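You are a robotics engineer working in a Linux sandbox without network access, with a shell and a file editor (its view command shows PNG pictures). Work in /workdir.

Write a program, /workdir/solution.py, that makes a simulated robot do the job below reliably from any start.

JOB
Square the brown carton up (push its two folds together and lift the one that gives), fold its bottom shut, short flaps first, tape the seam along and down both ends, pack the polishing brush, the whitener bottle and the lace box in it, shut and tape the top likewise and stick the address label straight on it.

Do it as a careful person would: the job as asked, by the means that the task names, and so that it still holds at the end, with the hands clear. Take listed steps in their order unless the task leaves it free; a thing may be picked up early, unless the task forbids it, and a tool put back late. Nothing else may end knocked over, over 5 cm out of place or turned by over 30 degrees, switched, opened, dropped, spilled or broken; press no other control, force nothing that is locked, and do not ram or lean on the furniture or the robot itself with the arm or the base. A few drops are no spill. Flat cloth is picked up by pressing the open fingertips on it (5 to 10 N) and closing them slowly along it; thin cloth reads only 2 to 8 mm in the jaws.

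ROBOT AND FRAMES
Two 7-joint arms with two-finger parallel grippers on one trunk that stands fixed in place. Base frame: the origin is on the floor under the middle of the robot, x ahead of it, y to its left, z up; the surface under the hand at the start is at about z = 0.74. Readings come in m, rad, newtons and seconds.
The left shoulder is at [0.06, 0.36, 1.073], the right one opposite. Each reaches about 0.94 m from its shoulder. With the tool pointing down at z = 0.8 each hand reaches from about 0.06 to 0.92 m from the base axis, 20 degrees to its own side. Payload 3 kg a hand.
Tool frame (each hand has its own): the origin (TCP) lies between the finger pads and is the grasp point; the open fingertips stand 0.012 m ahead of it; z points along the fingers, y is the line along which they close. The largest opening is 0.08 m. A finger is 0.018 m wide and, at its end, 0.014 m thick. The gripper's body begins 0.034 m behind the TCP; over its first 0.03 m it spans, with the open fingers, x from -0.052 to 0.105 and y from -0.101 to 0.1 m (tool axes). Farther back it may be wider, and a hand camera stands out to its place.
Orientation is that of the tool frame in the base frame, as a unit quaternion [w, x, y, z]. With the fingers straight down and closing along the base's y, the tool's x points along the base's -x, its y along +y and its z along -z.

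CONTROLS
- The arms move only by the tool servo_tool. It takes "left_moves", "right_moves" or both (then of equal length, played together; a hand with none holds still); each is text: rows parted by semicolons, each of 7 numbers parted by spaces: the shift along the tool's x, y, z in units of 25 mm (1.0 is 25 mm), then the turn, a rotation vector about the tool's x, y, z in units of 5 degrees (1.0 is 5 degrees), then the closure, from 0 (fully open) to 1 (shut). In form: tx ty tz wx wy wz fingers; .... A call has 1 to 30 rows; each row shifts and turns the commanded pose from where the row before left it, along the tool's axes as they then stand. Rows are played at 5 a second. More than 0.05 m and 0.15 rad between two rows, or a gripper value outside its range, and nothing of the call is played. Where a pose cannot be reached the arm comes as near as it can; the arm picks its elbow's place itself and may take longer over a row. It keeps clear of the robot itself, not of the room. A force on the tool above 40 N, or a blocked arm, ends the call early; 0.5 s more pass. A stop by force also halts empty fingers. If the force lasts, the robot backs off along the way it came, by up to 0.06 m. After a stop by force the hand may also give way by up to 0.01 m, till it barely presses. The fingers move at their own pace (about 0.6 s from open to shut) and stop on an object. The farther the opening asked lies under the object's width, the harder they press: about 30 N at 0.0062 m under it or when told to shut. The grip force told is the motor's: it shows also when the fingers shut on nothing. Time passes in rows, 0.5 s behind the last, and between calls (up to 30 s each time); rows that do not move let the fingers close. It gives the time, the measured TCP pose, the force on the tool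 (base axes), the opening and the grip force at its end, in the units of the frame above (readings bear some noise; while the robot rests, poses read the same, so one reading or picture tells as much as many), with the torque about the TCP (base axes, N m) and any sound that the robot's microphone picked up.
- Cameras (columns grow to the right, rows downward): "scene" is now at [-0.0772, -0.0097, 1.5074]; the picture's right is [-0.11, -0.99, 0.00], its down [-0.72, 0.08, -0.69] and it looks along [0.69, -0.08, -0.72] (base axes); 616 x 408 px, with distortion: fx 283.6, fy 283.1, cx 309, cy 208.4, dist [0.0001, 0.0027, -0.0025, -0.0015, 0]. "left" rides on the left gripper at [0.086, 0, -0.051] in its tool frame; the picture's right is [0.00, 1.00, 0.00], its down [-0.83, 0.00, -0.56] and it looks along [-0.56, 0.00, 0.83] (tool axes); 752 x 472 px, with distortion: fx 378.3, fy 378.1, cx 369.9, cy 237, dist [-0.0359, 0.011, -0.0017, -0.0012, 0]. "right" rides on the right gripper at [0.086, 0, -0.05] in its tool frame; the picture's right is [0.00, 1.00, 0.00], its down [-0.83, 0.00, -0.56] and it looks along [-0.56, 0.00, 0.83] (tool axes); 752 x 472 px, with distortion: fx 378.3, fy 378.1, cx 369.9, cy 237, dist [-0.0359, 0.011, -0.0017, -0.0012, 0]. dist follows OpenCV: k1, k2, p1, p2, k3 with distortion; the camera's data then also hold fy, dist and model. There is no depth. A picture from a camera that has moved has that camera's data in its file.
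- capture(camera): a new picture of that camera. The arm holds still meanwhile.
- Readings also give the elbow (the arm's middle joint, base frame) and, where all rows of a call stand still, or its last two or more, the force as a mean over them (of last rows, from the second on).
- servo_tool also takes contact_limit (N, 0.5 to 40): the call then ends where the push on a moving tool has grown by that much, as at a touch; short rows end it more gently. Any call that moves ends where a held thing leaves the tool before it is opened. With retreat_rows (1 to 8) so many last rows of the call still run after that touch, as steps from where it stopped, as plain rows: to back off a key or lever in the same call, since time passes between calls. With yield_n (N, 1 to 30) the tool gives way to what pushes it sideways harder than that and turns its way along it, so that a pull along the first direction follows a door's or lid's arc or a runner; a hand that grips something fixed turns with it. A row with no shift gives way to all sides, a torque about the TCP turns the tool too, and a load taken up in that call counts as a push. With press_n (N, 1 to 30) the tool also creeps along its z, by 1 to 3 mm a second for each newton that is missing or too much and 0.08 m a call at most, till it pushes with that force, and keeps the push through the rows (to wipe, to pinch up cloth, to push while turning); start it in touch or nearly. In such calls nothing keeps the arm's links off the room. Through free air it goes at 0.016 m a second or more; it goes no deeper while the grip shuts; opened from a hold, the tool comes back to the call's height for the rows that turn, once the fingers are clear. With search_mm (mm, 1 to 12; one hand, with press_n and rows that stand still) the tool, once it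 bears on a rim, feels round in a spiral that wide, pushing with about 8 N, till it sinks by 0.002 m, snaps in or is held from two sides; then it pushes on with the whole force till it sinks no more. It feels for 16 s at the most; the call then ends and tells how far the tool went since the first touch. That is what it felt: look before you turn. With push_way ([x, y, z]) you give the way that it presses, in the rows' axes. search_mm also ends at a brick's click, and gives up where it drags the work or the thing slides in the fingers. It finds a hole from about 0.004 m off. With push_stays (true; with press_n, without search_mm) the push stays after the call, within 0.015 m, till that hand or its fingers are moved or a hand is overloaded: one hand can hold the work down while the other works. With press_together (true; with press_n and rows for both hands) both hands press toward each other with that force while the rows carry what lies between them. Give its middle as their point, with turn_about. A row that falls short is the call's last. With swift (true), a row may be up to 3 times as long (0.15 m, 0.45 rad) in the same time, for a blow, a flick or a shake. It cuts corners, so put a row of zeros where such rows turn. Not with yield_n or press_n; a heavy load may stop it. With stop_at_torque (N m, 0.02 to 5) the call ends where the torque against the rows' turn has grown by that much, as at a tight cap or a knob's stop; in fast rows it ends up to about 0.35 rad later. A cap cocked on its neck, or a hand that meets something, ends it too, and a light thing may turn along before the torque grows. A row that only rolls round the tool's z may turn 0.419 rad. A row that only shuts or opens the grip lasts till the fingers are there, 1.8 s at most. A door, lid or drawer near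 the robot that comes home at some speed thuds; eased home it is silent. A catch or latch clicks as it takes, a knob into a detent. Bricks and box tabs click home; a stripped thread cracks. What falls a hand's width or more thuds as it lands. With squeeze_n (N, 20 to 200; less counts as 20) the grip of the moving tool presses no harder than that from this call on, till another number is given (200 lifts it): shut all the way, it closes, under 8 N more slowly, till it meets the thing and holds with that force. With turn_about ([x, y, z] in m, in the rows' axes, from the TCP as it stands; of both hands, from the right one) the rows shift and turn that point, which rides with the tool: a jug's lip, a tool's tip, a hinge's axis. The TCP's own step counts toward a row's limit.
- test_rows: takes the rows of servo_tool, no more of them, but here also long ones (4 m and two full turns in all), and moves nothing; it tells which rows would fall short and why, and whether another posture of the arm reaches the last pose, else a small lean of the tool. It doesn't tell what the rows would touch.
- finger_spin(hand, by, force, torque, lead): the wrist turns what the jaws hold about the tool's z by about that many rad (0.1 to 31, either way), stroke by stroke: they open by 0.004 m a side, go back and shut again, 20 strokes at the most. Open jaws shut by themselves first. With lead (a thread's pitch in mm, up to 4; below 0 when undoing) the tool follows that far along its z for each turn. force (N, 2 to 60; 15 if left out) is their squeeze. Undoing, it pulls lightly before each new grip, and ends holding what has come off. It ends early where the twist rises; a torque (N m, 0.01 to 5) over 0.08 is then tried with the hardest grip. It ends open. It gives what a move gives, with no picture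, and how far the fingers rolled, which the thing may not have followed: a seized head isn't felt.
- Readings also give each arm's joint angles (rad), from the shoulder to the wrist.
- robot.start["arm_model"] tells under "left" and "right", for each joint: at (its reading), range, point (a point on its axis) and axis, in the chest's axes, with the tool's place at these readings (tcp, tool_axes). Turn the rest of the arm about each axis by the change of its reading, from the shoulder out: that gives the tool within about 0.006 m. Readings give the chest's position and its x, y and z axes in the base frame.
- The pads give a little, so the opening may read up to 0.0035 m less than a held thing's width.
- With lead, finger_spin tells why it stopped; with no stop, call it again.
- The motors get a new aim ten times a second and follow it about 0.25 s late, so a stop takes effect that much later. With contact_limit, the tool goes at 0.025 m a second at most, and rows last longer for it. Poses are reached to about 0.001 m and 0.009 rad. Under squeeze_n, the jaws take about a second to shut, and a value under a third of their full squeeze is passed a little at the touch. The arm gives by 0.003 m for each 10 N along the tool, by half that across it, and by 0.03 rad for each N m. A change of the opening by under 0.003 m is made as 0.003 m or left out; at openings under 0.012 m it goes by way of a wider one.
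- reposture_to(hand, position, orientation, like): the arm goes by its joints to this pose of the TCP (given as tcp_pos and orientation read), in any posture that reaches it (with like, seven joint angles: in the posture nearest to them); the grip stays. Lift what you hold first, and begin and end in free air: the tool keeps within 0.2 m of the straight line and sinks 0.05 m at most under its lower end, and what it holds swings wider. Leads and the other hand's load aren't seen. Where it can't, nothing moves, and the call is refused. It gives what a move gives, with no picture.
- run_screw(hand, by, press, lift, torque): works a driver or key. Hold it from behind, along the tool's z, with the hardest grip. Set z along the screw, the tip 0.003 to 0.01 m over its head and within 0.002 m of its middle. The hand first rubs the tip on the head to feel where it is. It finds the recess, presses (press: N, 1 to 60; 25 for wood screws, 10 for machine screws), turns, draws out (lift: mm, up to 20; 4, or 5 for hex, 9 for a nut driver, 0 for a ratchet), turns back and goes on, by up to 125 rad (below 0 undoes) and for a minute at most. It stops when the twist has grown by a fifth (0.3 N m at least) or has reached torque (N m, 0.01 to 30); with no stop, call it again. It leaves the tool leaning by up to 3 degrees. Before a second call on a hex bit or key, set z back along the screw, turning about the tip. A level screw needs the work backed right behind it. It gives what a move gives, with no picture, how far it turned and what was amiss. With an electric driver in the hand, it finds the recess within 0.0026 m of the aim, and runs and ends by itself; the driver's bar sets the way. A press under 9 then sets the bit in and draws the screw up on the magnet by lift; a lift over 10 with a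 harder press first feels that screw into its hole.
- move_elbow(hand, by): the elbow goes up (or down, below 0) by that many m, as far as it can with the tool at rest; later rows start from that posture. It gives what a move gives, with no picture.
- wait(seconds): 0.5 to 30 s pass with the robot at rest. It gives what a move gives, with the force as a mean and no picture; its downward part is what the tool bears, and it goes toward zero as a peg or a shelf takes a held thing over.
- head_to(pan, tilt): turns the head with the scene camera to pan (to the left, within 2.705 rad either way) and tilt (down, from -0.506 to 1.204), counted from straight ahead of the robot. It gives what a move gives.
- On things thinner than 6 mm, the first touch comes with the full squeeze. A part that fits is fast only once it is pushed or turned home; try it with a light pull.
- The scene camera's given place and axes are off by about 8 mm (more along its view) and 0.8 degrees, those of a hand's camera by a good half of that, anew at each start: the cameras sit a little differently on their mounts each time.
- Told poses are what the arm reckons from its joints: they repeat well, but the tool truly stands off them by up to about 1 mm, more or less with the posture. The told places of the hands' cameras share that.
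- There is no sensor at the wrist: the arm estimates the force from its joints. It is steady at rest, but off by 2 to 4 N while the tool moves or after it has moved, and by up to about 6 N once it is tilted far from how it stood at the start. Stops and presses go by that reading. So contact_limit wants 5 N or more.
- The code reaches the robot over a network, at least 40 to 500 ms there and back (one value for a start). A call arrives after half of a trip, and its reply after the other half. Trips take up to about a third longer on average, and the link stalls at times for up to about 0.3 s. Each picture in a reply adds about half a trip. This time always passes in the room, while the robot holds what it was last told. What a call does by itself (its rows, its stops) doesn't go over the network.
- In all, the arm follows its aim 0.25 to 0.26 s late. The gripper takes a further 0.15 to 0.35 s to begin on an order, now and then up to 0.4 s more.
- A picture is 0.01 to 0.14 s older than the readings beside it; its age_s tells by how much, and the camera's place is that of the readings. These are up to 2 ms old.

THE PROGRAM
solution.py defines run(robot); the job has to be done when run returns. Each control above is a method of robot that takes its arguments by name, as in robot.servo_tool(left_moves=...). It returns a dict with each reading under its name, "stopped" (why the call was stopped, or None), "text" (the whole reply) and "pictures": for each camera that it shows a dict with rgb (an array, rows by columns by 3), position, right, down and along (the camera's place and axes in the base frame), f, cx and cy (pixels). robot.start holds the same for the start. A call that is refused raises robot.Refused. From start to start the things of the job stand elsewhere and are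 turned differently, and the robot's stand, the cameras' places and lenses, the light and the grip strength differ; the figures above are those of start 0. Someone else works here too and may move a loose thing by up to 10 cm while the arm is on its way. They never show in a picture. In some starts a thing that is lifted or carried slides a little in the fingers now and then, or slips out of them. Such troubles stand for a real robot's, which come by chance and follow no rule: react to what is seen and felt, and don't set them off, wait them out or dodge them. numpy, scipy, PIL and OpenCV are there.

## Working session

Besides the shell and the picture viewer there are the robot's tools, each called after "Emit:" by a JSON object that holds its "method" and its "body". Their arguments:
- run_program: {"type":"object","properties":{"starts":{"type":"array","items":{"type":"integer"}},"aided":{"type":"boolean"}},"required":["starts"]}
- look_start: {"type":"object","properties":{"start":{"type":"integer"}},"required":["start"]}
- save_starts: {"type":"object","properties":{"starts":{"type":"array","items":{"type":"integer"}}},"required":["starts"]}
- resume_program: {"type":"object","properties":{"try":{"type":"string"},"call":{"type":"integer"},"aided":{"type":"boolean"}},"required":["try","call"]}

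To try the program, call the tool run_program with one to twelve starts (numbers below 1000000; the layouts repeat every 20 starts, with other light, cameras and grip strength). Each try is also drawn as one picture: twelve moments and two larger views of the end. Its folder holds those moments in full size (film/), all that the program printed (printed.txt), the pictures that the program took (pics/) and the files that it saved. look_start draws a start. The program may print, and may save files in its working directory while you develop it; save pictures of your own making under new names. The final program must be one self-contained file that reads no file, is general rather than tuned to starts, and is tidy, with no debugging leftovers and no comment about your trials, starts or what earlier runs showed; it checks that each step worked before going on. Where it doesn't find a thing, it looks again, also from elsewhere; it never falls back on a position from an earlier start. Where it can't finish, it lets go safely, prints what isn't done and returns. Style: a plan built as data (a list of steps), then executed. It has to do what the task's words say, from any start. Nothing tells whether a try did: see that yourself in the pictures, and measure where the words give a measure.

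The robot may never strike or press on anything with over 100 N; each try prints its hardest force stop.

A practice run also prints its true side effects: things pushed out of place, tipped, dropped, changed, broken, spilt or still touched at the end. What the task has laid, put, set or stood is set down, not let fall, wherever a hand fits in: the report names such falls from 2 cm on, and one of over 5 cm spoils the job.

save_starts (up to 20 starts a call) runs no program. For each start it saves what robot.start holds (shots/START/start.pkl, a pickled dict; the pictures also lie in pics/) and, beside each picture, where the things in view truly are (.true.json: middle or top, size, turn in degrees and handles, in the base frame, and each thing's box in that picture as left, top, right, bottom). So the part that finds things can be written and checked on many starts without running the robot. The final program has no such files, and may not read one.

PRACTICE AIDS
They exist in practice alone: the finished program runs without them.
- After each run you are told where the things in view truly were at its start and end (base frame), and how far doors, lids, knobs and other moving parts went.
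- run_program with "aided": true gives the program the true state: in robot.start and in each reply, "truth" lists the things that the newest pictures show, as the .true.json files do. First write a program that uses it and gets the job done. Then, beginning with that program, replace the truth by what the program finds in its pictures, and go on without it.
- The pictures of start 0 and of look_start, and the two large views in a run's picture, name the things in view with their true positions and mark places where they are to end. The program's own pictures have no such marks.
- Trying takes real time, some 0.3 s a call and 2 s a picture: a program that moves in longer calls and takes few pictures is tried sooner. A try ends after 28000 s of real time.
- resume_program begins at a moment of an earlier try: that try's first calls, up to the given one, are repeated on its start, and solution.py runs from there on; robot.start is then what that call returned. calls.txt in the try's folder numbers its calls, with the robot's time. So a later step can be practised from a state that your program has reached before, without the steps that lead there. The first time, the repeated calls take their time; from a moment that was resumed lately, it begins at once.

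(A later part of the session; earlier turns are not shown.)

```bash
cd /workdir; cat parts/50_ways.py
```

```text
# ---------------------------------------------------------------- ways to set the carton up

def shut_tips(point, normal, R):
    """The pose in which the shut fingertips touch a surface at a point."""
    own = np.abs(normal @ R)
    return placed(point + normal * (0.009 * own[0] + 0.014 * own[1]), R, TIP * Z, 0.0)


def with_hover(poses, height, gap=None):
    """The poses, begun and ended from above."""
    return [shifted(poses[0], height * Z, gap), *poses, shifted(poses[-1], height * Z, gap)]


def glide(first, last, steps):
    """Cartons evenly spaced from after the first up to the last."""
    return [first.with_numbers(first.numbers() + (last.numbers() - first.numbers()) * k / steps)
            for k in range(1, steps + 1)]


def dragging_ways(path, hand):
    """The shut fingers press on the flat carton and draw it along."""
    end = -1 if hand == "left" else 1
    ways = []
    for yaw, nearer in itertools.product((0, 45, -45, 90, -90), (0, 0.07)):
        spots = [c.middle + end * (0.14 - 0.0005 * abs(yaw)) * c.along - nearer * c.across for c in path]
        poses = [placed(spot + (TABLE + 0.008 + 0.002 * end) * Z, tool_axes(-Z, -end * heading(c.yaw + yaw)), TIP * Z, 0.0)
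                 for spot, c in zip(spots, path)]
        ways.append(Way(with_hover(poses, 0.08), cost=0.003 * abs(yaw) + 2 * nearer))
    return ways


def opening_ways(carton, hand):
    """The fingertips' edges push the two folds together; the right one follows its fold up and back."""
    outward, lean = (-carton.along, 6) if hand == "left" else (carton.along, 8)
    R = tool_axes(leaning(outward, lean), -carton.along)
    poses = []
    for shear, apart in ((2, 0.019), (2, 0), *((a, 0) for a in (5, 8, 14, 21, 30, 40, 50, 60, 70, 80, 89, 75, 60, 45, 35, 25)),
                         (25, 0.012)):
        squeeze = np.interp(shear, (2, 10, 30), (0.007, 0.005, 0.001)) - apart
        fold = np.interp(shear, (2, 90), (0, 0.02)) - (LENGTH + WIDTH) / 2
        if hand == "left":
            stop = max(CARD * sin(shear), (CARD - 0.0612 * cos(shear)) / sin(shear) + 0.0368)
            along, up = fold - stop + squeeze, 0.003
        else:
            along, up = fold + LENGTH + WIDTH * cos(shear) - squeeze, 0.003 + WIDTH * sin(shear)
        edge = vec(-0.009 if hand == "left" else 0.009, 0, TIP)
        poses.append(placed(carton.middle + along * carton.along + (TABLE + up) * Z, R, edge, 0.0))
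    return [Way(with_hover(poses, 0.11))]


def standing_ways(carton, goal):
    """One finger hooks under the upper layer's near flap; the hand tips the tube up, pinches it and sets it down."""
    span = HEIGHT + 2 * FLAP
    pivot = carton.middle + carton.across * span / 2 + TABLE * Z
    lip = -carton.across * span + (CARD + WIDTH * sin(carton.shear)) * Z
    drag = goal.at(0, WIDTH * sin(goal.shear) / 2, FLAP) - (pivot + turn(-carton.along, 90) @ lip)
    ways = []
    for camera, pitch, skew, along in itertools.product((1, -1), (40, 50), (-15, 0, 30), (0, 0.05)):
        def hold(angle, gap, by=0.0 * Z):
            R = tool_axes(leaning(-carton.across, 90 - max(angle, pitch)), -camera * carton.along) @ turn(Y, skew)
            point = pivot + turn(-carton.along, angle) @ lip + along * carton.along + by
            return placed(point, R, vec(0, -camera * gap / 2, -0.013 + 0.0002 * abs(skew)), gap)

        poses = [hold(0, 0.05, by) for by in (0.1 * Z - 0.05 * carton.across, -0.01 * Z - 0.035 * carton.across, -0.01 * Z)]
        poses += [hold(angle, 0.05) for angle in (0, 10, 20, 28, 35)]
        poses += [hold(35, gap) for gap in (0.04, 0.03, 0.02, 0.01, 0)]
        poses += [hold(35 + 55 * k, 0, k * (drag + 0.008 * Z)) for k in np.linspace(0, 1, 7)[1:]]
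        poses += [hold(90, 0, drag)]
        poses += [poses[-1]._replace(gap=0.04), shifted(poses[-1], 0.08 * Z, 0.04)]
        ways.append(Way(poses, cost=0.01 * (pitch - 40) + 0.003 * abs(skew) + 2 * along))
    return ways


def pinching_ways(path, hand):
    """The hand pinches a short flap of the standing carton and goes along with it through a path."""
    lifts = [0] + [0.003] * (len(path) - 2) + [0]
    ways = []
    for end in (1, -1):
        for camera in (1, -1):
            poses = []
            for carton, lift in zip(path, lifts):
                run = heading(carton.yaw + carton.shear)
                point = carton.at(end * LENGTH / 2, 0, 0.06 + lift) + end * cross(run, Z) * CARD / 2
                poses.append(Pose(point, tool_axes(-Z, camera * run), 0.0))
            poses = [poses[0]._replace(gap=0.045), *poses, poses[-1]._replace(gap=0.045)]
            ways.append(Way(with_hover(poses, 0.07), end if hand == "left" else -end))
    return ways


def caging_ways(path, hand):
    """The open fingers straddle a corner of a carton whose flaps are folded, and go along with it through a path."""
    ways = []
    for (end, side), (lean, camera) in itertools.product(itertools.product((1, -1), repeat=2), ((0, 1), (20, 1), (0, -1))):
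        poses = []
        for carton, off in ((path[0], 0.016), *((carton, -0.002) for carton in path), (path[-1], 0.016)):
            out = unit(end * carton.along + side * carton.across)
            point = carton.at(end * (LENGTH / 2 + CARD), side * (WIDTH / 2 + CARD), -0.02) + (off - 0.035) * out
            poses.append(placed(point, tool_axes(leaning(out, lean), camera * out), vec(-0.009 * camera, 0, TIP), 0.07))
        if camera > 0 or path[0].shut:
            ways.append(Way(with_hover(poses, 0.08), (end + 2 * side) * (1 if hand == "left" else -1)))
    return ways


# ---------------------------------------------------------------- ways to pick things up

Grip = namedtuple("Grip", "point axes width")
ROLLER, ROLLER_RADIUS = vec(0.142, -0.0495, TABLE + 0.03), 0.012
GRIPS = {
    BOX: [Grip(vec(0.006 * camera, 0, TABLE + 0.021), tool_axes(-Z, camera * X), 0.048) for camera in (1, -1)],
    BRUSH: [Grip(vec(-0.014 * camera, 0, TABLE + 0.029), tool_axes(-Z, camera * X), 0.042) for camera in (1, -1)],
    BOTTLE: [Grip((TABLE + 0.068) * Z, tool_axes(leaning(heading(a), 20), heading(a)), 0.028) for a in range(0, 360, 30)],
    GUN: [Grip(vec(-0.046, -0.017, ROLLER[2]), tool_axes(leaning(-X, tilt), camera * X), 0.022)
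          for camera, tilt in ((-1, 0), (1, 0), (1, 25))],
}
BULKS = {
    BOX: [(x, 0, 0.015, 0.03) for x in (-0.02, 0.02)],
    BRUSH: [(x, 0, 0.019, 0.03) for x in (-0.04, 0, 0.04)],
    BOTTLE: [(0, 0, 0.025, 0.03)],
    GUN: [*((0.036 + 0.028 * cos(a), 0.01 + 0.028 * sin(a), 0.03, 0.031) for a in range(0, 360, 60)),
          *((*ROLLER[:2], z, 0.013) for z in (0.015, 0.045)), (0.105, -0.028, 0.03, 0.026),
          *((x, -0.017, 0.03, 0.018) for x in (-0.08, -0.11, -0.138))],
}


def load_of(name, grip):
    """Balls that cover a thing, in the axes of the tool that holds it."""
    balls = np.array(BULKS[name])
    return (balls[:, :3] + TABLE * Z - grip.point) @ grip.axes, balls[:, 3]


def fetching_ways(pose, grips):
    """The hand comes down on a thing that stands at a pose."""
    holds = [Pose(posed(grip.point, pose), turn(Z, pose[2]) @ grip.axes, min(grip.width + 0.036, 0.072)) for grip in grips]
    return [Way([shifted(hold, 0.11 * Z), hold], note=grip) for hold, grip in zip(holds, grips)]


def sliding_ways(top, by):
    """The shut fingers press on a thing's top and slide it along."""
    return [Way(with_hover([placed(point - 0.003 * Z, tool_axes(-Z, heading(yaw)), TIP * Z, 0.0) for point in (top, top + by)], 0.08))
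            for yaw in range(0, 360, 30)]


# ---------------------------------------------------------------- ways to shut and tape it

HANDOVER, RESUME, TOP_GIVE = 6, 9, 0.006


def short_flap_ways(carton, hand):
    """The open hand's inner finger folds a short flap in and down, then creases it against its wall."""
    line = [(-0.025, 0.125), (-0.025, 0.065), (-0.01, 0.065), (0.015, 0.055), (0.03, 0.04), (0.04, 0.02), (0.042, 0),
            (0.042, -0.038), (0.026, -0.038), (0.042, -0.038), (0.042, 0.02), (0.03, 0.125)]
    ways = []
    for end in (1, -1):
        out = end * carton.along
        for side in (1, -1):
            R = tool_axes(-Z, side * carton.across * cos(20) + out * sin(20))
            inner = vec(0, -0.047 * np.sign(R[:, 1] @ out), TIP)
            poses = [placed(carton.at(end * (LENGTH / 2 - d), 0, z - 0.003), R, inner, OPEN) for d, z in line]
            ways.append(Way(poses, end if hand == "left" else -end))
    return ways


def long_flap_ways(carton, hand):
    """The shut fingers push a long flap over from outside, press it and lift off."""
    line = [(0, 0.125, 0.03), (0, 0.066, 0.03), (0, 0.066, 0.004), (15, 0.066, 0), (35, 0.06, 0), (60, 0.052, 0),
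            (78, 0.045, 0), (92, 0.042, 0), (50, 0.052, 0.004), (25, 0.08, 0.02), (0, 0.125, 0.03)]
    ways = []
    for side in (1, -1):
        out = side * carton.across
        holds = [(tool_axes(leaning(out, lean), turn(Z, yaw) @ out), 0.004 * abs(lean - 20) + 0.003 * abs(yaw))
                 for lean in (0, 15, 30, 45) for yaw in (-30, 0, 30)]
        for end in (1, -1):
            for skew in (0, 30, 60):
                towards = end * carton.along * cos(skew) + out * sin(skew)
                holds.append((tool_axes(leaning(towards, 24), towards), 0.15))
        for R, cost in holds:
            poses = []
            for angle, radius, off in line:
                normal = out * cos(angle) + Z * sin(angle)
                point = carton.at(0, side * WIDTH / 2, 0) + radius * (Z * cos(angle) - out * sin(angle))
                poses.append(shut_tips(point + normal * (CARD + off), normal, R))
            ways.append(Way(poses, side if hand == "left" else -side, cost))
    return ways


def tape_ways(carton, grip):
    """The gun's roller runs up one end wall, along the seam and down the other end wall, clearing the corners."""
    end, r = LENGTH / 2 + CARD, ROLLER_RADIUS
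    wall, top = end + r - 0.012, r - TOP_GIVE
    ways = []
    for way in (1, -1):
        travel = way * carton.along
        for first, last, cost in ((-10, 51, 0), (3, 46, 0.1)):
            line = [(-end - 0.05, 0.04, first), (-end - 0.03, -0.058, first), (-wall, -0.058, first),
                    (-wall, r + 0.012, first), (-end + 0.008, top, first / 2), (-end + 0.004, top, first / 2),
                    (-0.06, top, 8), (-0.02, top, 16), (0.02, top, 24), (0.06, top - 0.001, 33),
                    (end - 0.003, top - 0.001, last), (end + 0.028, r, last), (end + 0.028, -0.014, last),
                    (wall, -0.014, last), (wall, 0, last), (wall, -0.056, last),
                    (end + 0.035, -0.055, last), (end + 0.07, 0.06, 35)]
            poses = []
            for along, up, lean in line:
                x, y = leaning(travel, lean), leaning(travel, 90 + lean)
                axes = np.column_stack([x, y, cross(x, y)])
                roller = carton.at(way * along, 0, CARD + up)
                poses.append(Pose(roller + axes @ (grip.point - ROLLER), axes @ grip.axes, 0.0))
            ways.append(Way(poses, way, cost, grip))
    return ways


def holding_ways(carton, way):
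    """At the seam's far end each fingertip takes a long flap down, closing in as the flap does."""
    ways = []
    for yaw, lean, camera in itertools.product((0, 12, -12, 24, -24), (0, 25, 45), (1, -1)):
        towards = way * heading(carton.yaw + yaw)
        R = tool_axes(leaning(towards, lean), camera * towards)
        ways.append(Way([placed(carton.at(way * (0.1 - 0.04 * abs(sin(yaw))), 0, up), R,
                                vec(camera * 0.009 * bool(lean), 0, TIP), gap)
                         for up, gap in ((0.09, OPEN), (0.052, OPEN), (0.025, 0.063), (CARD, 0.058))], cost=0.005 * abs(yaw)))
    return ways


def steadying_ways(carton, way):
    """The shut fingers press on the top, behind the gun or beside its track."""
    ways = []
    for along, across in ((-0.05, 0), (-0.1, 0), (-0.1, 0.06), (-0.1, -0.06), (-0.04, 0.06), (0.03, -0.072)):
        for azimuth, (lean, camera) in itertools.product(range(0, 360, 45), ((20, 0), (20, 90), (45, 180))):
            R = tool_axes(leaning(heading(azimuth), lean), heading(azimuth + camera))
            pose = shut_tips(carton.at(way * along, way * across, CARD), Z, R)
            ways.append(Way([shifted(pose, up * Z) for up in (0.05, 0.015, 0)], cost=abs(along) + 5 * abs(across)))
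    return ways


def inspecting_ways(carton, way):
    """The hand's camera looks at one end of the seam and the wall below it."""
    ways = []
    for yaw, slant, camera in itertools.product((0, 25, -25), (48, 36, 24), (1, -1)):
        out = way * heading(carton.yaw + yaw)
        eye = carton.at(way * 0.09, 0, 0) - 0.28 * leaning(out, slant)
        pose = placed(eye, tool_axes(leaning(out, slant - 30 * camera), camera * out), CAMERA, OPEN)
        ways.append(Way([pose], cost=0.004 * abs(yaw) + 0.015 * (48 - slant)))
    return ways


def turning_line(carton, out):
    """Points on the axis that the carton is rolled about, beside one wall, with the roll that goes with each."""
    half = np.abs(carton.frame()[1].T @ out) @ (LENGTH / 2, WIDTH / 2, 0) + CARD
    before, after, clamp = RIM[BOTTOM_UP] - 0.072, TABLE + 0.075, -0.005
    line = [(0.035, before + 0.12, 0), (0.016, before, 0), (clamp, before, 0), (clamp, before + 0.03, 0)]
    line += [(clamp, 0.99, roll) for roll in range(0, 181, 30)]
    line += [(clamp, after + 0.02, 180), (clamp, after - 0.001, 180), (0.016, after, 180), (0.04, after + 0.1, 180)]
    return [(carton.middle + (half + off) * out + z * Z, roll) for off, z, roll in line]


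def rolling_ways(carton, out):
    """The spread fingertips lie nearly flat on a wall, where alone they have a hold, and roll the carton over."""
    ways = []
    for sense, level in itertools.product((1, -1), (30, 90, 150)):
        poses = []
        for point, roll in turning_line(carton, out):
            lean = np.interp(roll, (level - 30, level + 30), (11, -11))
            R = turn(out, sense * roll) @ tool_axes(leaning(out, 90 - lean), -Z)
            poses.append(placed(point + 0.009 * abs(sin(lean)) * out, R, TIP * Z, 0.05))
        ways.append(Way(poses))
    return ways


def backing_ways(carton, out):
    """The edge of the shut fingertips is the pivot on the opposite wall."""
    ways = []
    for (lean, camera), swivel in itertools.product(((42, -1), (26, -1), (26, 1)), (0, 35, -35, 65, -65)):
        R = turn(out, swivel) @ tool_axes(leaning(out, 90 - lean), camera * Z)
        ways.append(Way([placed(point - 0.006 * Z, R, vec(0.009 * camera, 0, TIP), 0.0)
                         for point, _ in turning_line(carton, out)], cost=0.002 * abs(swivel)))
    return ways


# ---------------------------------------------------------------- ways to pack it

ENTRY = [(0, 0.012, 0.259, 10, 0), (0, 0.012, 0.142, 10, 0), (0, 0.028, 0.138, 10, 0), (0.006, 0.027, 0.104, 5, 5)]
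STOWAGE = {
    BOX: (-1, -1, [*ENTRY, (0.028, 0.0265, 0.064, 0, 18), (0.028, 0.0265, 0.044, 0, 18), (0.028, 0.0265, 0.034, 0, 18)]),
    BRUSH: (1, 1, [*ENTRY, (0.033, 0.0265, 0.064, 0, 18), (0.033, 0.0265, 0.049, 0, 18), (0.021, 0.0265, 0.043, 0, 11),
                   (0.021, 0.0265, 0.036, 0, 11)]),
    BOTTLE: (-1, 1, [(0, 0.052, 0.294, -20, 0), (0, 0.052, 0.159, -20, 0), (0, 0.041, 0.149, -20, 0),
                     (0.022, 0.042, 0.124, -20, 7), (0.023, 0.045, 0.088, -20, 7), (0.018, 0.045, 0.083, -20, 0),
                     (0.018, 0.045, 0.073, -20, 0)]),
}


def stowing_ways(carton, name):
    """The hand barely fits the carton, so first one side of it and then the other passes the flaps' edges.

    The things end close together in the middle, where the short flaps do not sweep.
    """
    end, side, line = STOWAGE[name]
    poses = []
    for along, across, height, pitch, roll in line:
        R = turn(-end * carton.across, roll) @ tool_axes(leaning(side * carton.across, pitch), -side * carton.across)
        poses.append(Pose(carton.at(end * along, side * across, TABLE + height - RIM[UPRIGHT]), R, 0.0))
    return [Way(poses + [shifted(poses[-1], up * Z, GRIPS[name][0].width + 0.016) for up in (0.04, 0.19)])]


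# ---------------------------------------------------------------- ways to label it

LABEL_LENGTH, LABEL_TAB = 0.114, 0.03
LABEL_LOAD = (np.array([(x, 0, z) for x in (-0.02, 0.02) for z in (0.04, 0.09)]), np.full(4, 0.025))


def by_the_tab(root, ahead, pitch, camera, gap):
    """The pose in which the fingers have the label's tab between them, with the tab's root at a point."""
    return placed(root, tool_axes(leaning(-ahead, 90 - pitch), camera * cross(Z, ahead)), (TIP + 0.016) * Z, gap)


def peeling_ways(pose, camera):
    """The fingers take the tab that overhangs the feeder and draw it up and forward."""
    ahead = heading(pose[2])
    root = posed(vec(LABEL_TAB - LABEL_LENGTH / 2, 0, TABLE + 0.075), pose)
    line = [(-0.04, 0.08, 0.04), (-0.035, -0.006, 0.04), (0, -0.006, 0.04), (0, 0, 0.02), (0, 0, 0), (0.036, 0.073, 0),
            (0.036, 0.16, 0)]
    return [Way([by_the_tab(root + far * ahead + up * Z, ahead, 42, camera, gap) for far, up, gap in line])]


def laying_ways(carton, camera):
    """The hanging label's far end goes down first and the rest bends after it; then the fingers slide off the tab."""
    ways = []
    for way in (1, -1):
        ahead, end = way * carton.along, carton.at(way * LABEL_LENGTH / 2, -0.041, CARD + 0.002)
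        line = [(40, 49, 0.06), (40, 49, 0.002), (43, 40, 0), (47, 30, 0), (52, 20, 0), (58, 11, 0)]
        poses = [by_the_tab(end + up * Z - (LABEL_LENGTH - LABEL_TAB) * leaning(-ahead, 90 - slope), ahead, pitch, camera, 0.0)
                 for pitch, slope, up in line]
        poses += [shifted(poses[-1], up * Z - back * poses[-1].R[:, 2], 0.012) for up, back in ((0, 0), (0.002, 0.025), (0.06, 0.04))]
        ways.append(Way(poses))
    return ways


def dabbing_ways(carton, pose):
    """The shut fingers press the label down along its middle and at its corners. A stroke would drag the carton."""
    spots = [(x, 0) for x in (0, -0.023, -0.046, 0.023, 0.046)] + [(x, y) for x in (0.046, -0.046) for y in (0.022, -0.022)]
    ways = []
    for yaw, lean in itertools.product(range(0, 360, 90), (0, 25)):
        R = tool_axes(leaning(heading(pose[2] + yaw), lean), heading(pose[2] + yaw))
        poses = [shut_tips(posed(vec(x, y, RIM[carton.stance] + CARD), pose), Z, R) for x, y in spots]
        ways.append(Way(with_hover(poses, 0.07), cost=0.01 * lean))
    return ways
```

```bash
cd /workdir; cat parts/60_bench.py parts/70_steps.py parts/80_plan.py
```

```text
# ---------------------------------------------------------------- what is known of the workplace

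def blocks_of(name, pose):
    """Blocks that cover a thing where it stands."""
    def block(x, y, yaw, length, width, height):
        return upright_block(posed(vec(x, y, 0), pose), pose[2] + yaw, length, width, TABLE, TABLE + height)

    if name == GUN:
        return ([block(0.036, 0.011, yaw, 0.104, 0.06, 0.058) for yaw in (0, 60, 120)]
                + [block(-0.088, -0.017, 0, 0.135, 0.035, 0.048), block(0.115, -0.03, -30, 0.09, 0.04, 0.058)])
    if name == LEAFLET:
        axes = turn(Z, pose[2]) @ turn(Y, 19)
        return [Block(posed(TABLE * Z, pose) + axes @ vec(0.074, 0, 0.15), axes, vec(0.08, 0.215, 0.16))]
    return [block(*{BOX: (0, 0, 0, 0.085, 0.048, 0.03), BRUSH: (0, 0, 0, 0.12, 0.042, 0.038),
                    BOTTLE: (0, 0, 0, 0.04, 0.04, 0.071), LABEL: (0.014, 0, 0, 0.142, 0.12, 0.076)}[name])]


def looking_ways(target, gap):
    """The hand's camera circles over a point."""
    ways = []
    for first in range(0, 360, 45):
        poses = []
        for azimuth in range(first, first + 151, 30):
            R = tool_axes(leaning(heading(azimuth), -17), heading(azimuth))
            poses.append(placed(target - 0.34 * leaning(heading(azimuth), 17), R, CAMERA, gap))
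        ways.append(Way(poses))
    return ways


def for_both(ways, *arguments):
    return {hand: ways(*arguments, hand) for hand in HANDS}


class Bench:
    """The robot's knowledge of the table and what is on it, and the means to keep that up to date."""

    def __init__(self, robot):
        self.robot = robot
        self.hands = Hands(robot)
        self.planner = self.hands.planner
        self.mounts = {camera: np.zeros(6) for camera in ("scene", *HANDS)}
        self.table, self.fixed = None, []
        self.carton, self.maybe = None, []
        self.things, self.held, self.rated = {}, {}, {}

    @property
    def edge(self):
        return self.table.centre[0] - self.table.half[0]

    def blocks(self, *without):
        """Everything that is not to be touched."""
        return self.fixed + [block for name, pose in self.things.items() if name not in without
                             for block in blocks_of(name, pose)]

    def everything(self):
        return self.blocks() + ([self.carton.block()] if self.carton else [])

    # looking

    def view(self, camera="scene"):
        return View(self.robot.capture(camera=camera)["pictures"][camera], self.mounts[camera], self.hands.all_balls())

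    def free(self, view):
        """Where a picture shows the table's top, hidden neither by the arms nor by the carton."""
        floor = view.on_level(view.rays, TABLE)
        free = (view.arm_depth > 2) & (np.abs(floor - self.table.centre)[..., :2] < self.table.half[:2] - 0.004).all(2)
        if self.carton and self.carton.shear > 10:
            free &= ~cv2.dilate(shape_of(view, view.project(self.carton.panels())).astype(np.uint8), np.ones((5, 5))).astype(bool)
        return free

    def sight(self, view, name, near=None, seen=0.7):
        """The best sighting of a thing, or None."""
        for s in sightings(view, KINDS[name], self.free(view)):
            if s.match > 0.55 and s.seen > seen and (near is None or math.dist(s.pose[:2], near[:2]) < 0.16):
                return s
        return None

    def note_room(self, view):
        """Walls behind and to the right of the table, cupboards behind the robot, and the leaflets."""
        self.table = table_top(view)
        right = self.table.centre[1] - self.table.half[1]
        self.fixed = [upright_block((self.edge + 1.2, 0), 0, 1, 4, 0, 2.5),
                      upright_block((0.5, right - 0.52), 0, 4, 1, 0, 2.5),
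                      upright_block((self.edge - 0.96, right - 0.05), 0, 1, 1, 0, 2.5)]
        for s in sightings(view, KINDS[LEAFLET], self.free(view)):
            if s.match > 0.7 and s.seen > 0.15 and s.pose[0] > self.edge + 0.3 and abs(s.pose[2]) < 40:
                self.fixed += blocks_of(LEAFLET, s.pose)

    def aim_head(self, pan=0.0, tilt=0.0):
        self.hands.now = self.robot.head_to(pan=math.atan2(-0.1, self.edge + 0.3) + pan,
                                            tilt=math.atan2(0.7, self.edge + 0.28) + tilt)

    def review(self, view):
        """Notes the new places of things that have been moved, and names them."""
        moved = []
        for name, pose in self.things.items():
            s = self.sight(view, name, pose, seen=0.6)
            if s and math.dist(s.pose[:2], pose[:2]) > 0.012:
                self.things[name] = s.pose
                moved.append(name)
        return moved

    def fit_carton(self, view, guesses, reach):
        fits = [refine_carton(view, guess) for guess in search_carton(view, guesses, reach)]
        return max(fits, key=lambda fit: fit[1], default=(None, 0))

    def expect(self, likeliest, *others):
        """Notes the states that the next move may leave the carton in."""
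        self.maybe = [likeliest, self.carton, *others]
        self.carton = likeliest

    def locate(self):
        """Clears the view and finds the carton and the loose things anew."""
        self.hands.park(self.everything())
        view = self.view()
        carton, score = self.fit_carton(view, self.maybe, 0.035)
        if score < 0.8:
            turned = [c._replace(yaw=c.yaw + yaw) for c in self.maybe for yaw in range(-24, 25, 6)]
            carton, score = max((carton, score), self.fit_carton(view, turned, 0.12), key=lambda fit: fit[1])
        if score < 0.65:
            raise Trouble("the carton is not to be made out")
        self.carton, self.maybe = carton, [carton]
        self.review(view)
        return carton

    def recheck(self):
        """Makes sure that nothing was moved while the arms were on their way."""
        view = self.view()
        shifts = np.array([(x, y, 0) for x in np.arange(-0.11, 0.111, 0.005) for y in np.arange(-0.11, 0.111, 0.005)])
        scores = carton_scores(view, self.carton, shifts)
        here = scores[np.linalg.norm(shifts, axis=1) < 0.008].max()
        moved = self.review(view) + ["carton"] * bool(scores.max() > max(here + 0.1, 0.6))
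        if moved:
            raise Trouble("moved meanwhile: " + ", ".join(moved))

    # reaching

    def choose(self, ways, bulk=(), without=(), each=12, close=()):
        """The merit and the best choice for each hand that has ways; another hand is taken as parked."""
        rated = {}
        for h in ways:
            rated[h] = self.planner.rate(h, ways[h], self.blocks(*without), bulk, self.hands.load[h], each, close)
            if not rated[h]:
                return 0, None
        if len(rated) == 2:
            return self.planner.pair(rated["left"], rated["right"])
        merit, choice = beside(rated[h], *self.hands.parked_balls(OTHER[h]))
        return merit, choice and {h: choice}

    def choose_either(self, ways, **options):
        return max((self.choose({h: ways}, **options) for h in HANDS), key=lambda rated: rated[0])

    def pickings(self, name, hand, carton, moved=0 * X):
        """The good choices with which a hand can pick a thing up beside the carton, the best first."""
        key = (name, hand, repr(self.things), repr(moved))
        if key not in self.rated:
            ways = fetching_ways(self.things[name] + moved, GRIPS[name])
            choices = self.planner.rate(hand, ways, self.blocks(name), each=THOROUGH)
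            self.rated[key] = varied([choice for choice in choices if choice.merit > 0.4], 40)
        block = carton.block()
        return [choice for choice in self.rated[key] if clearance(*choice.balls, [block]).min() > 0.008]

    def take_up(self, rated, busy=None):
        """Brings the hands to the beginnings of their chosen ways. Gives the ways' poses."""
        if not rated[1]:
            raise Trouble("the arms cannot reach there")
        self.hands.take_up(rated[1], self.everything(), busy)
        return {h: choice.way.poses for h, choice in rated[1].items()}

    def begin(self, rated):
        """Takes up the chosen ways, sets the fingers and looks once more."""
        tracks = self.take_up(rated)
        self.hands.play(tracks, 0, 1, hold=2)
        self.recheck()
        return tracks

# ---------------------------------------------------------------- the steps

def find_things(bench):
    """Finds the loose things with the head's camera, turning the head where one is missing."""
    seen = {}
    for pan, tilt in ((0, 0), (0.3, 0), (-0.3, 0), (0, 0.25), (0, -0.25)):
        bench.aim_head(pan, tilt)
        view = bench.view()
        if not seen:
            bench.note_room(view)
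        for name in (*GOODS, LABEL, GUN):
            if not seen.get(name):
                seen[name] = bench.sight(view, name, seen=0.5)
        if all(seen.values()):
            if pan or tilt:
                bench.aim_head()
            bench.things = {name: s.pose for name, s in seen.items()}
            return seen
    raise Trouble("not found: " + ", ".join(name for name in seen if not seen[name]))


def survey(bench):
    """Finds everything, and sets the three cameras right against each other on the loose things."""
    hands = bench.hands
    bench.note_room(View(bench.robot.start["pictures"]["scene"], bench.mounts["scene"], hands.all_balls()))
    hands.park(bench.blocks())
    seen = {name: [s] for name, s in find_things(bench).items()}
    for hand, names in (("left", (*GOODS, LABEL)), ("right", (GUN,))):
        places = np.array([bench.things[name][:2] for name in names])
        target = vec(*(places.min(0) + places.max(0)) / 2, TABLE + 0.04)
        poses = bench.take_up(bench.choose({hand: looking_ways(target, OPEN)}))[hand]
        for part in (poses[:1], poses[1:4], poses[4:]):
            hands.move(hand, *part, swing=0.145, hold=1)
            view = bench.view(hand)
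            for name in names:
                seen[name] += filter(None, [bench.sight(view, name, bench.things[name])])
    hands.park(bench.blocks())
    view = bench.view()
    for name, first in list(bench.things.items()):
        again = bench.sight(view, name, first, seen=0.5)
        if len(seen[name]) < 3 or not again or math.dist(again.pose[:2], first[:2]) > 0.008:
            del seen[name]
            continue
        seen[name] = [s._replace(pose=vec(*s.pose[:2], first[2] + wrap(s.pose[2] - first[2], SYMMETRY[name])))
                      for s in seen[name] + [again]]
    if GUN not in seen or len(seen) < 3:
        raise Trouble("too few things were seen from all sides")
    poses = calibrate(seen, bench.mounts)
    bench.things = {name: poses[name] if name in poses else getattr(bench.sight(view, name, seen=0.5), "pose", pose)
                    for name, pose in bench.things.items()}
    bench.note_room(view)
    between_y = (bench.things[LABEL][1] + bench.things[GUN][1]) / 2
    guesses = [Carton(LYING, bench.edge + 0.2, between_y, yaw, 2) for yaw in range(-135, -44, 3)]
    bench.carton, score = bench.fit_carton(view, guesses, 0.16)
    if score < 0.7:
        raise Trouble("the flat carton is not to be seen")
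    bench.maybe = [bench.carton]


# ---------------------------------------------------------------- the plan

ROOMY, WORKABLE, TRIES = 0.8, 0.2, 5

PLAN = [
    ("find the things", [survey]),
    ("square the carton up", [slide_clear, open_carton, stand_up, true_up]),
    ("fold the bottom shut", [partial(make_room, shutting_merit, ROOMY), fold_short_flaps, fold_long_flaps]),
    ("tape the bottom", [partial(make_room, shutting_merit, WORKABLE), tape_seam]),
    ("turn the carton over", [partial(make_room, turning_merit, ROOMY), turn_over]),
    ("pack the lace box", [partial(make_room, packing_merit, ROOMY), partial(pack, BOX)]),
    ("pack the polishing brush", [partial(make_room, packing_merit, WORKABLE), partial(pack, BRUSH)]),
    ("pack the whitener bottle", [partial(make_room, packing_merit, WORKABLE), partial(pack, BOTTLE)]),
    ("fold the top shut", [partial(make_room, shutting_merit, WORKABLE), fold_short_flaps, fold_long_flaps]),
    ("tape the top", [partial(make_room, shutting_merit, WORKABLE), tape_seam]),
    ("lay the label on", [partial(make_room, labelling_merit, 2 * WORKABLE), peel_label, lay_label]),
    ("press the label down", [press_label]),
]


def let_go(bench):
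    """After a mishap: draws the hands back, sets down what they hold and looks at everything anew."""
    hands = bench.hands
    hands.back_out(bench.held)
    bench.rated = {}
    for hand, (name, _, pose) in list(bench.held.items()):
        if hands.gap(hand) < (0.0001 if name == LABEL else 0.01):
            print(f"The {name} has slipped out of the {hand} hand.")
            del bench.held[hand]
            bench.things[name], hands.load[hand] = pose, NO_LOAD
        elif name != LABEL:
            put_back(bench, hand)
    if bench.carton:
        bench.locate()


def carry_out(bench, text, acts):
    """Does one step of the plan, letting go and beginning it again after a mishap. Tells whether it is done."""
    bench.planner.shunned = {h: [] for h in HANDS}
    for attempt in range(TRIES + 1):
        try:
            if attempt:
                let_go(bench)
            if attempt < TRIES:
                for act in acts:
                    bench.hands.trail = []
                    act(bench)
                return True
        except (Trouble, bench.robot.Refused) as trouble:
            print(f"Trouble while trying to {text}: {trouble}")
    return False


def run(robot):
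    bench = Bench(robot)
    for done, (text, acts) in enumerate(PLAN):
        if not carry_out(bench, text, acts):
            print("Not done: " + "; ".join(text for text, _ in PLAN[done:]))
            return
    print("The carton is packed, taped and labelled.")
```

```bash
cd /workdir; cat parts/72_square.py parts/74_shut.py
```

```text
def best_of(candidates, rate, enough=0.8, limit=None):
    """The first candidate that is rated well enough, else the best. `rate` is told the merit to beat."""
    best = (0, None)
    for candidate in itertools.islice(candidates, limit):
        best = max(best, (rate(candidate, best[0]), candidate), key=lambda rated: rated[0])
        if best[0] >= enough:
            break
    return best


def slides(bench):
    """Free paths along which the flat carton can be slid, the shortest first."""
    carton, blocks = bench.carton, bench.blocks()
    outline = carton._replace(x=0, y=0, yaw=0).points()
    needed = min(0.012, carton.room(blocks) - 0.001)
    queue, met = [(0, (0, 0, 0), [])], {(0, 0, 0)}
    while queue:
        far, cell, path = heapq.heappop(queue)
        here = carton.with_numbers(carton.numbers() + np.pad(vec(0.015, 0.015, 5) * cell, (0, 5)))
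        room = clearance(posed(outline, here[1:4]), 0.0, blocks)
        if room < needed or here.x < bench.edge + 0.07 or far > 0.35:
            continue
        if room > 0.012:
            yield path + [here]
        for step in itertools.product((-1, 0, 1), repeat=3):
            beyond = tuple(np.add(cell, step))
            if beyond not in met:
                met.add(beyond)
                heapq.heappush(queue, (far + 0.015 * np.linalg.norm(step), beyond, path + [here]))


def opened(flat):
    x, y, _ = flat.middle - 0.003 * flat.along
    return flat._replace(x=x, y=y, shear=22)


def standing_plan(bench, carton, each=12):
    """The merit, the choice and the goal for standing the lying carton up."""
    plans = [(0, None, None)]
    for further in (0, 0.05, -0.05):
        goal = Carton(BOTTOM_UP, *(carton.middle + further * carton.across)[:2], carton.yaw, 40)
        if goal.room(bench.blocks()) > 0.02 and goal.overhang(bench.edge) < -0.01:
            plans.append((*bench.choose_either(standing_ways(carton, goal), each=each), goal))
    return max(plans, key=lambda plan: plan[0])


def opening_merit(bench, flat, to_beat=0):
    if min(flat.x - 0.1, flat.x - flat.along[0] * (LENGTH + WIDTH) / 2) < bench.edge:
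        return 0
    merit = bench.choose(for_both(opening_ways, flat), each=6)[0]
    return min(merit, standing_plan(bench, opened(flat), each=3)[0]) if merit > to_beat else 0


def slide_clear(bench):
    """Slides the flat carton to where the hands can open it and stand it up."""
    hands = bench.hands

    def rate(path, to_beat):
        merit = opening_merit(bench, path[-1], to_beat)
        return min(merit, 2 * bench.choose(for_both(dragging_ways, path), each=4)[0]) if merit > to_beat else 0

    for _ in range(4):
        if bench.carton.shear > 15 or opening_merit(bench, bench.carton) > 0.45:
            return
        merit, path = best_of(slides(bench), rate, 0.9)
        if not path:
            raise Trouble("there is no room to open the carton")
        if len(path) == 1:
            return
        tracks = bench.begin(bench.choose(for_both(dragging_ways, path)))
        bench.expect(path[-1], *path[1:-1:3])
        hands.alight({h: poses[1] for h, poses in tracks.items()})
        hands.play(tracks, 2, -1, step=0.012, swing=0.05, hold=1)
        hands.play(tracks, -1)
        bench.locate()
    raise Trouble("the flat carton did not follow the fingers")


def open_carton(bench):
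    hands, flat = bench.hands, bench.carton
    if flat.shear > 15:
        return
    tracks = bench.begin(bench.choose(for_both(opening_ways, flat)))
    bench.expect(opened(flat), *(opened(flat)._replace(shear=shear) for shear in (10, 15, 20, 30, 35, 40)))
    hands.play(tracks, 1, 2, step=0.025, hold=1)
    hands.play(tracks, 2, 3, step=0.004, hold=1)
    hands.play(tracks, 3, 7, step=0.005)
    hands.play(tracks, 7, 14, step=0.012, hold=8)
    hands.play(tracks, 14, step=0.025)
    if bench.locate().shear < 15:
        raise Trouble("the carton did not open")


def stand_up(bench):
    hands, lying = bench.hands, bench.carton
    if lying.stance != LYING:
        return
    *rated, goal = standing_plan(bench, lying)
    tracks = bench.begin(rated)
    bench.expect(goal, *(goal._replace(shear=shear) for shear in (28, 34, 46, 52, 60)))
    hands.play(tracks, 1, 4, step=0.02)
    hands.play(tracks, 4, 13, step=0.012, hold=3)
    check_pinch(hands, tracks)
    hands.play(tracks, 13, -2, step=0.015, hold=2)
    hands.play(tracks, -2, -1, hold=3)
    hands.play(tracks, -1)
    if bench.locate().stance == LYING:
        raise Trouble("the carton did not stand up")


def check_pinch(hands, tracks):
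    for hand in tracks:
        if hands.aim[hand].gap == 0 and not 0.0012 < hands.gap(hand) < 0.007:
            raise Trouble(f"the {hand} hand missed the flap")


def carry(bench, rated, goal, hold_at=None):
    """Takes hold of the standing carton and draws it along the chosen ways."""
    hands = bench.hands
    tracks = bench.begin(rated)
    bench.expect(goal, *(goal._replace(shear=shear) for shear in (66, 74, 82, 98, 106)))
    hands.play(tracks, 1, 2, step=0.02)
    hands.play(tracks, 2, 3, step=0.005, hold=4)
    check_pinch(hands, tracks)
    if hold_at:
        hands.play(tracks, 3, 3 + hold_at, step=0.015, swing=0.1, hold=5)
    hands.play(tracks, 3 + (hold_at or 0), -2, step=0.015, swing=0.1, hold=2)
    hands.play(tracks, -2, -1, hold=3)
    hands.play(tracks, -1)
    return bench.locate()


def places_near(bench, carton, reach, yaws):
    """Free places for the standing carton, the nearest first."""
    steps = np.arange(-reach, reach + 0.001, 0.025)
    places = [carton._replace(x=carton.x + x, y=carton.y + y, yaw=carton.yaw + yaw) for x in steps for y in steps for yaw in yaws]
    places.sort(key=lambda c: math.dist(c[1:3], carton[1:3]) + 0.001 * abs(c.yaw - carton.yaw))
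    return (c for c in places if c.overhang(bench.edge) < -0.012 and c.room(bench.blocks()) > 0.02)


def true_up(bench):
    """Shears the standing carton past the square by as much as it springs back."""
    spring = 45
    for _ in range(4):
        carton = bench.carton
        if abs(carton.shear - 90) < 2.5:
            return
        peak = 90 + math.copysign(spring, 90 - carton.shear)

        def plan(square, each):
            sheared = square._replace(shear=peak)
            path = [carton, *glide(carton, square, 5), *glide(square, sheared, 4), *glide(sheared, square, 4)]
            if min(c.room(bench.blocks()) for c in path[2:]) < 0.012 or max(c.overhang(bench.edge) for c in path) > 0.01:
                return 0, None
            return bench.choose(for_both(pinching_ways, path), bulk=[carton.body()], each=each)

        places = places_near(bench, carton._replace(shear=90), 0.1, (0, -15, 15, -30, 30))
        place = best_of(places, lambda place, to_beat: plan(place, 6)[0], limit=150)[1]
        if not place:
            raise Trouble("there is no room to square the carton")
        carry(bench, plan(place, THOROUGH), place, hold_at=9)
    raise Trouble("the carton does not stay square")


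def folding_plan(bench, carton, ways, each):
    return bench.choose(for_both(ways, carton), [carton.body()], each=each // 5, close=[carton.block()])


def fold_short_flaps(bench):
    hands, carton = bench.hands, bench.carton
    if max(carton.flaps[::2]) > 20:
        return
    tracks = bench.begin(folding_plan(bench, carton, short_flap_ways, THOROUGH))
    bench.expect(*(carton._replace(flaps=(carton.flaps[0], a, carton.flaps[2], b)) for a in (96, 76) for b in (96, 76)))
    hands.play(tracks, 1, 2, step=0.025)
    hands.play(tracks, 2, 7, step=0.01)
    hands.play(tracks, 7, 9, step=0.004)
    hands.wait(8)
    if max(hands.pose(hand).p[2] - hands.aim[hand].p[2] for hand in HANDS) > 0.005:
        raise Trouble("something is in the way of a short flap")
    hands.play(tracks, 9, step=0.025)
    if min(bench.locate().flaps[1::2]) < 60:
        raise Trouble("the short flaps do not stay down")


def fold_long_flaps(bench):
    hands, carton = bench.hands, bench.carton
    if min(carton.flaps[::2]) > FOLDED:
        return
    tracks = bench.begin(folding_plan(bench, carton, long_flap_ways, THOROUGH))
    bench.expect(*(carton._replace(flaps=(angle, 90, angle, 90)) for angle in (48, 38, 58, 25)))
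    hands.play(tracks, 1, 3, step=0.02)
    hands.play(tracks, 3, 8, step=0.008)
    hands.wait(5)
    hands.play(tracks, 8, step=0.02)
    if min(bench.locate().flaps[::2]) <= FOLDED:
        raise Trouble("the long flaps do not stay folded")


def tape_plan(bench, carton, each, to_beat=0):
    """The merit, the gun's way, and the other hand's ways to hold the carton ahead of the gun and behind it."""
    shut, blocks = carton._replace(flaps=SHUT), bench.blocks(GUN)
    pickings = bench.pickings(GUN, "right", carton)
    guns = [choice for grip in GRIPS[GUN] if any(picking.way.note is grip for picking in pickings)
            for choice in bench.planner.rate("right", tape_ways(shut, grip), blocks, [shut.block()], load_of(GUN, grip), each)]
    holds, best = {}, (to_beat, None)
    for gun in varied(sorted(guns, key=lambda choice: -choice.merit), 8):
        way, (centres, radii) = gun.way.side, gun.balls
        rated = [(gun.merit, gun)]
        for phase, ways in ((slice(HANDOVER + 1), holding_ways), (slice(RESUME, None), steadying_ways)):
            if min(merit for merit, _ in rated) > best[0]:
                if (way, ways) not in holds:
                    holds[way, ways] = bench.planner.rate("left", ways(shut, way), blocks, [shut.block()], each=each // 8 + 1)
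                rated.append(beside(holds[way, ways], centres[phase], radii))
        merits, choices = zip(*rated)
        if min(merits) > best[0]:
            best = min(merits), choices
    return best if best[1] else (0, None)


def shutting_merit(bench, carton, to_beat, each=20):
    merit = tape_plan(bench, carton, each, to_beat)[0]
    for ways in (short_flap_ways, long_flap_ways):
        if merit > to_beat and min(carton.flaps[::2]) <= FOLDED:
            merit = min(merit, folding_plan(bench, carton, ways, each)[0])
    return merit


def work_places(bench):
    """Free places for the standing carton, those first that mostly suit both arms: ahead and aslant."""
    places = [bench.carton._replace(x=bench.edge + x, y=y, yaw=bench.carton.yaw + wrap(yaw - bench.carton.yaw, 180), shear=90)
              for x in np.arange(0.11, 0.32, 0.03) for y in np.arange(-0.36, 0.05, 0.04) for yaw in range(0, 180, 10)]
    places.sort(key=lambda c: math.hypot(c.x - 0.5, c.y + 0.18) + 0.003 * abs(wrap(c.yaw - 25, 180)))
    return (c for c in places if c.overhang(bench.edge) < 0.01 and c.room(bench.blocks()) > 0.02)


def carrying_plan(bench, place, each):
    """The carton is drawn by its short flaps while they stand, by one alone once it cannot shear, else by two corners."""
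    carton = bench.carton
    steps = 2 + round(math.dist(carton[1:3], place[1:3]) / 0.06 + abs(place.yaw - carton.yaw) / 20)
    path = [carton, *glide(carton, place, steps)]
    if min(c.room(bench.blocks()) for c in path[1:]) < 0.012:
        return 0, None
    if max(carton.flaps) > 15:
        return bench.choose(for_both(caging_ways, path), each=each)
    ways = for_both(pinching_ways, path)
    if carton.stance == UPRIGHT:
        return bench.choose_either(ways["left"], bulk=[carton.body()], each=each)
    return bench.choose(ways, bulk=[carton.body()], each=each)


def make_room(merit_of, wanted, bench):
    """Brings the standing carton to where the arms can do the coming work on it."""
    def rate(place, to_beat):
        merit = merit_of(bench, place, to_beat)
        return min(merit, 2 * carrying_plan(bench, place, 4)[0]) if merit > to_beat else 0

    for enough in (wanted, 0.3, 0.2, 0.1):
        here = merit_of(bench, bench.carton, 0, THOROUGH)
        if here > enough:
            return
        merit, place = best_of(work_places(bench), rate, 0.85, limit=400)
        if merit > here:
            carry(bench, carrying_plan(bench, place, THOROUGH), place)
        elif here > 0.1:
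            return
    raise Trouble("there is no place to work on the carton")


def take(bench, hand, name, pickings, squeeze):
    """Picks a thing up from the table, after a last look at it from above."""
    hands, pose = bench.hands, bench.things[name]
    merit, choice = beside(pickings, *hands.parked_balls(OTHER[hand]))
    bench.begin((merit, choice and {hand: choice}))
    seen = bench.sight(bench.view(hand), name, pose, seen=0.3)
    if not seen:
        raise Trouble(f"the {name} is not under the hand")
    print(name, 'seen', seen.pose - pose, seen.match, seen.seen, file=bench.robot.log)
    change = vec(*(seen.pose - pose)[:2], wrap(seen.pose[2] - pose[2], SYMMETRY[name]))
    if np.linalg.norm(change[:2]) > 0.008 or abs(change[2]) > 8:
        bench.things[name] = seen.pose
        raise Trouble(f"the {name} has been moved")
    grip, pose = choice.way.note, pose + change * (seen.seen > 0.85)
    hold = fetching_ways(pose, [grip])[0].poses[1]
    hands.move(hand, shifted(hold, 0.055 * Z), step=0.015)
    if hands.move(hand, hold, step=0.005, hold=1, contact_limit=10):
        raise Trouble(f"the {hand} hand met something above the {name}")
    hands.grip({hand: 0}, hold=6, squeeze_n=squeeze)
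    if abs(hands.gap(hand) - grip.width) > 0.005:
        raise Trouble(f"the {hand} hand missed the {name}")
    del bench.things[name]
    bench.held[hand], hands.load[hand] = (name, grip, pose), load_of(name, grip)
    hands.shift(hand, 0.11 * Z, step=0.015)


def put_back(bench, hand):
    """Sets what a hand holds down where it was taken from."""
    hands = bench.hands
    name, grip, pose = bench.held[hand]
    hover, hold = bench.take_up(bench.choose({hand: fetching_ways(pose, [grip])}, [bench.carton.block()], each=THOROUGH))[hand]
    hands.alight({hand: hold._replace(gap=0)})
    hands.grip({hand: hold.gap})
    del bench.held[hand]
    bench.things[name], hands.load[hand] = pose, NO_LOAD
    hands.move(hand, hover, step=0.025)


def press_down(bench, choice):
    """The left hand comes down on the carton's top while the right one stays where it is."""
    hands = bench.hands
    hands.grip({"left": choice.way.poses[0].gap})
    hover, near, *down = bench.take_up((choice.merit, {"left": choice}), busy="right")["left"]
    hands.move("left", near, step=0.02)
    hands.move("left", *down, shifted(down[-1], -0.01 * Z), step=0.005, hold=1)
    if not -0.0085 < hands.pose("left").p[2] - down[-1].p[2] < 0.006:
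        raise Trouble("the left hand does not rest on shut flaps")
    return hover


def tape_seam(bench):
    hands, carton = bench.hands, bench.carton
    merit, choices = tape_plan(bench, carton, THOROUGH)
    if not choices:
        raise Trouble("the tape gun cannot be led over the carton")
    gun, ahead, behind = choices
    take(bench, "right", GUN, [c for c in bench.pickings(GUN, "right", carton) if c.way.note is gun.way.note], FIRM)
    tracks = bench.take_up((merit, {"right": gun}))
    bench.recheck()
    hover = press_down(bench, ahead)
    bench.expect(carton._replace(shear=90, flaps=SHUT))
    hands.play(tracks, 1, 2, step=0.02)
    hands.play(tracks, 2, 4, step=0.006)
    longer = hands.feel_down("right", tracks["right"][4], 0.016, 0.02) - TOP_GIVE
    nose = gun.way.note.axes.T @ X
    tracks = {"right": [shifted(pose, -longer * pose.R @ nose) for pose in tracks["right"]]}
    hands.play(tracks, 4, HANDOVER + 1, step=0.008, swing=0.05)
    hands.move("left", hover, step=0.02)
    hands.park(bench.everything(), busy="right")
    hands.play(tracks, HANDOVER + 1, RESUME + 1, step=0.008, swing=0.05)
    hover = press_down(bench, behind)
    hands.play(tracks, RESUME + 1, -5, step=0.008, swing=0.05)
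    hands.play(tracks, -5, -2, step=0.005, hold=1)
    hands.play(tracks, -2, step=0.02)
    hands.move("left", hover, step=0.02)
    put_back(bench, "right")
    if not bench.locate().shut:
        raise Trouble("the tape does not hold the flaps")
    check_tape(bench)


def check_tape(bench):
    """Looks with a hand's camera whether the tape runs along each half of the seam and down its end."""
    carton = bench.carton
    for way in (1, -1):
        rated = bench.choose_either(inspecting_ways(carton, way), bulk=[carton.block()])
        view = bench.view(*bench.take_up(rated))
        seam = [carton.at(way * along, 0, CARD) for along in np.arange(0, 0.115, 0.01)]
        wall = [carton.at(way * (LENGTH / 2 + CARD), 0, -down) for down in np.arange(0.01, 0.045, 0.008)]
        points = np.array(seam + wall)
        bare = view.shows(points) & (view.sample(cv2.dilate(view.redness, np.ones((5, 5))), view.project(points)) < 0.22)
        if bare.sum() > 1:
            raise Trouble("there are gaps in the tape")


def turning_plan(bench, carton, each):
    """The merit and the choices for rolling the carton over between the hands, where it stands."""
    best = (0, None)
    for wall, hand in itertools.product(range(4), HANDS):
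        out = heading(carton.yaw + 90 * wall)
        thick, radius = (WIDTH, 0.17) if wall % 2 else (LENGTH, 0.145)
        swept = upright_block(carton.middle, bearing(out), thick, 2 * radius, 0.99 - radius, 0.99 + radius)
        if out[1] * (1 if hand == "left" else -1) > -0.3 and clearance(points_of(swept), 0.0, bench.blocks()) > 0.005:
            ways = {hand: rolling_ways(carton, out), OTHER[hand]: backing_ways(carton, -out)}
            best = max(best, bench.choose(ways, bulk=[carton.block(), swept], each=each), key=lambda rated: rated[0])
    return best


def turning_merit(bench, carton, to_beat, each=20):
    return 1 if carton.stance == UPRIGHT else turning_plan(bench, carton, each // 2)[0]


def turn_over(bench):
    hands, carton = bench.hands, bench.carton
    if carton.stance == UPRIGHT:
        return
    tracks = bench.begin(turning_plan(bench, carton, THOROUGH))
    lengthwise = abs((tracks["left"][1].p - tracks["right"][1].p) @ carton.along) > WIDTH
    bench.expect(Carton(UPRIGHT, carton.x, carton.y, carton.yaw + 180 * lengthwise))
    hands.play(tracks, 1, 2, step=0.02)
    hands.play(tracks, 2, 3, step=0.004, hold=2)
    hands.play(tracks, 3, 5, step=0.015, hold=1)
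    hands.play(tracks, 5, 11, swing=0.11)
    hands.play(tracks, 11, 12, step=0.02)
    hands.play(tracks, 12, 13, step=0.004, hold=1)
    hands.play(tracks, 13, 14, step=0.005)
    hands.play(tracks, 14, step=0.02)
    if bench.locate().stance != UPRIGHT:
        raise Trouble("the carton was not turned over")
```

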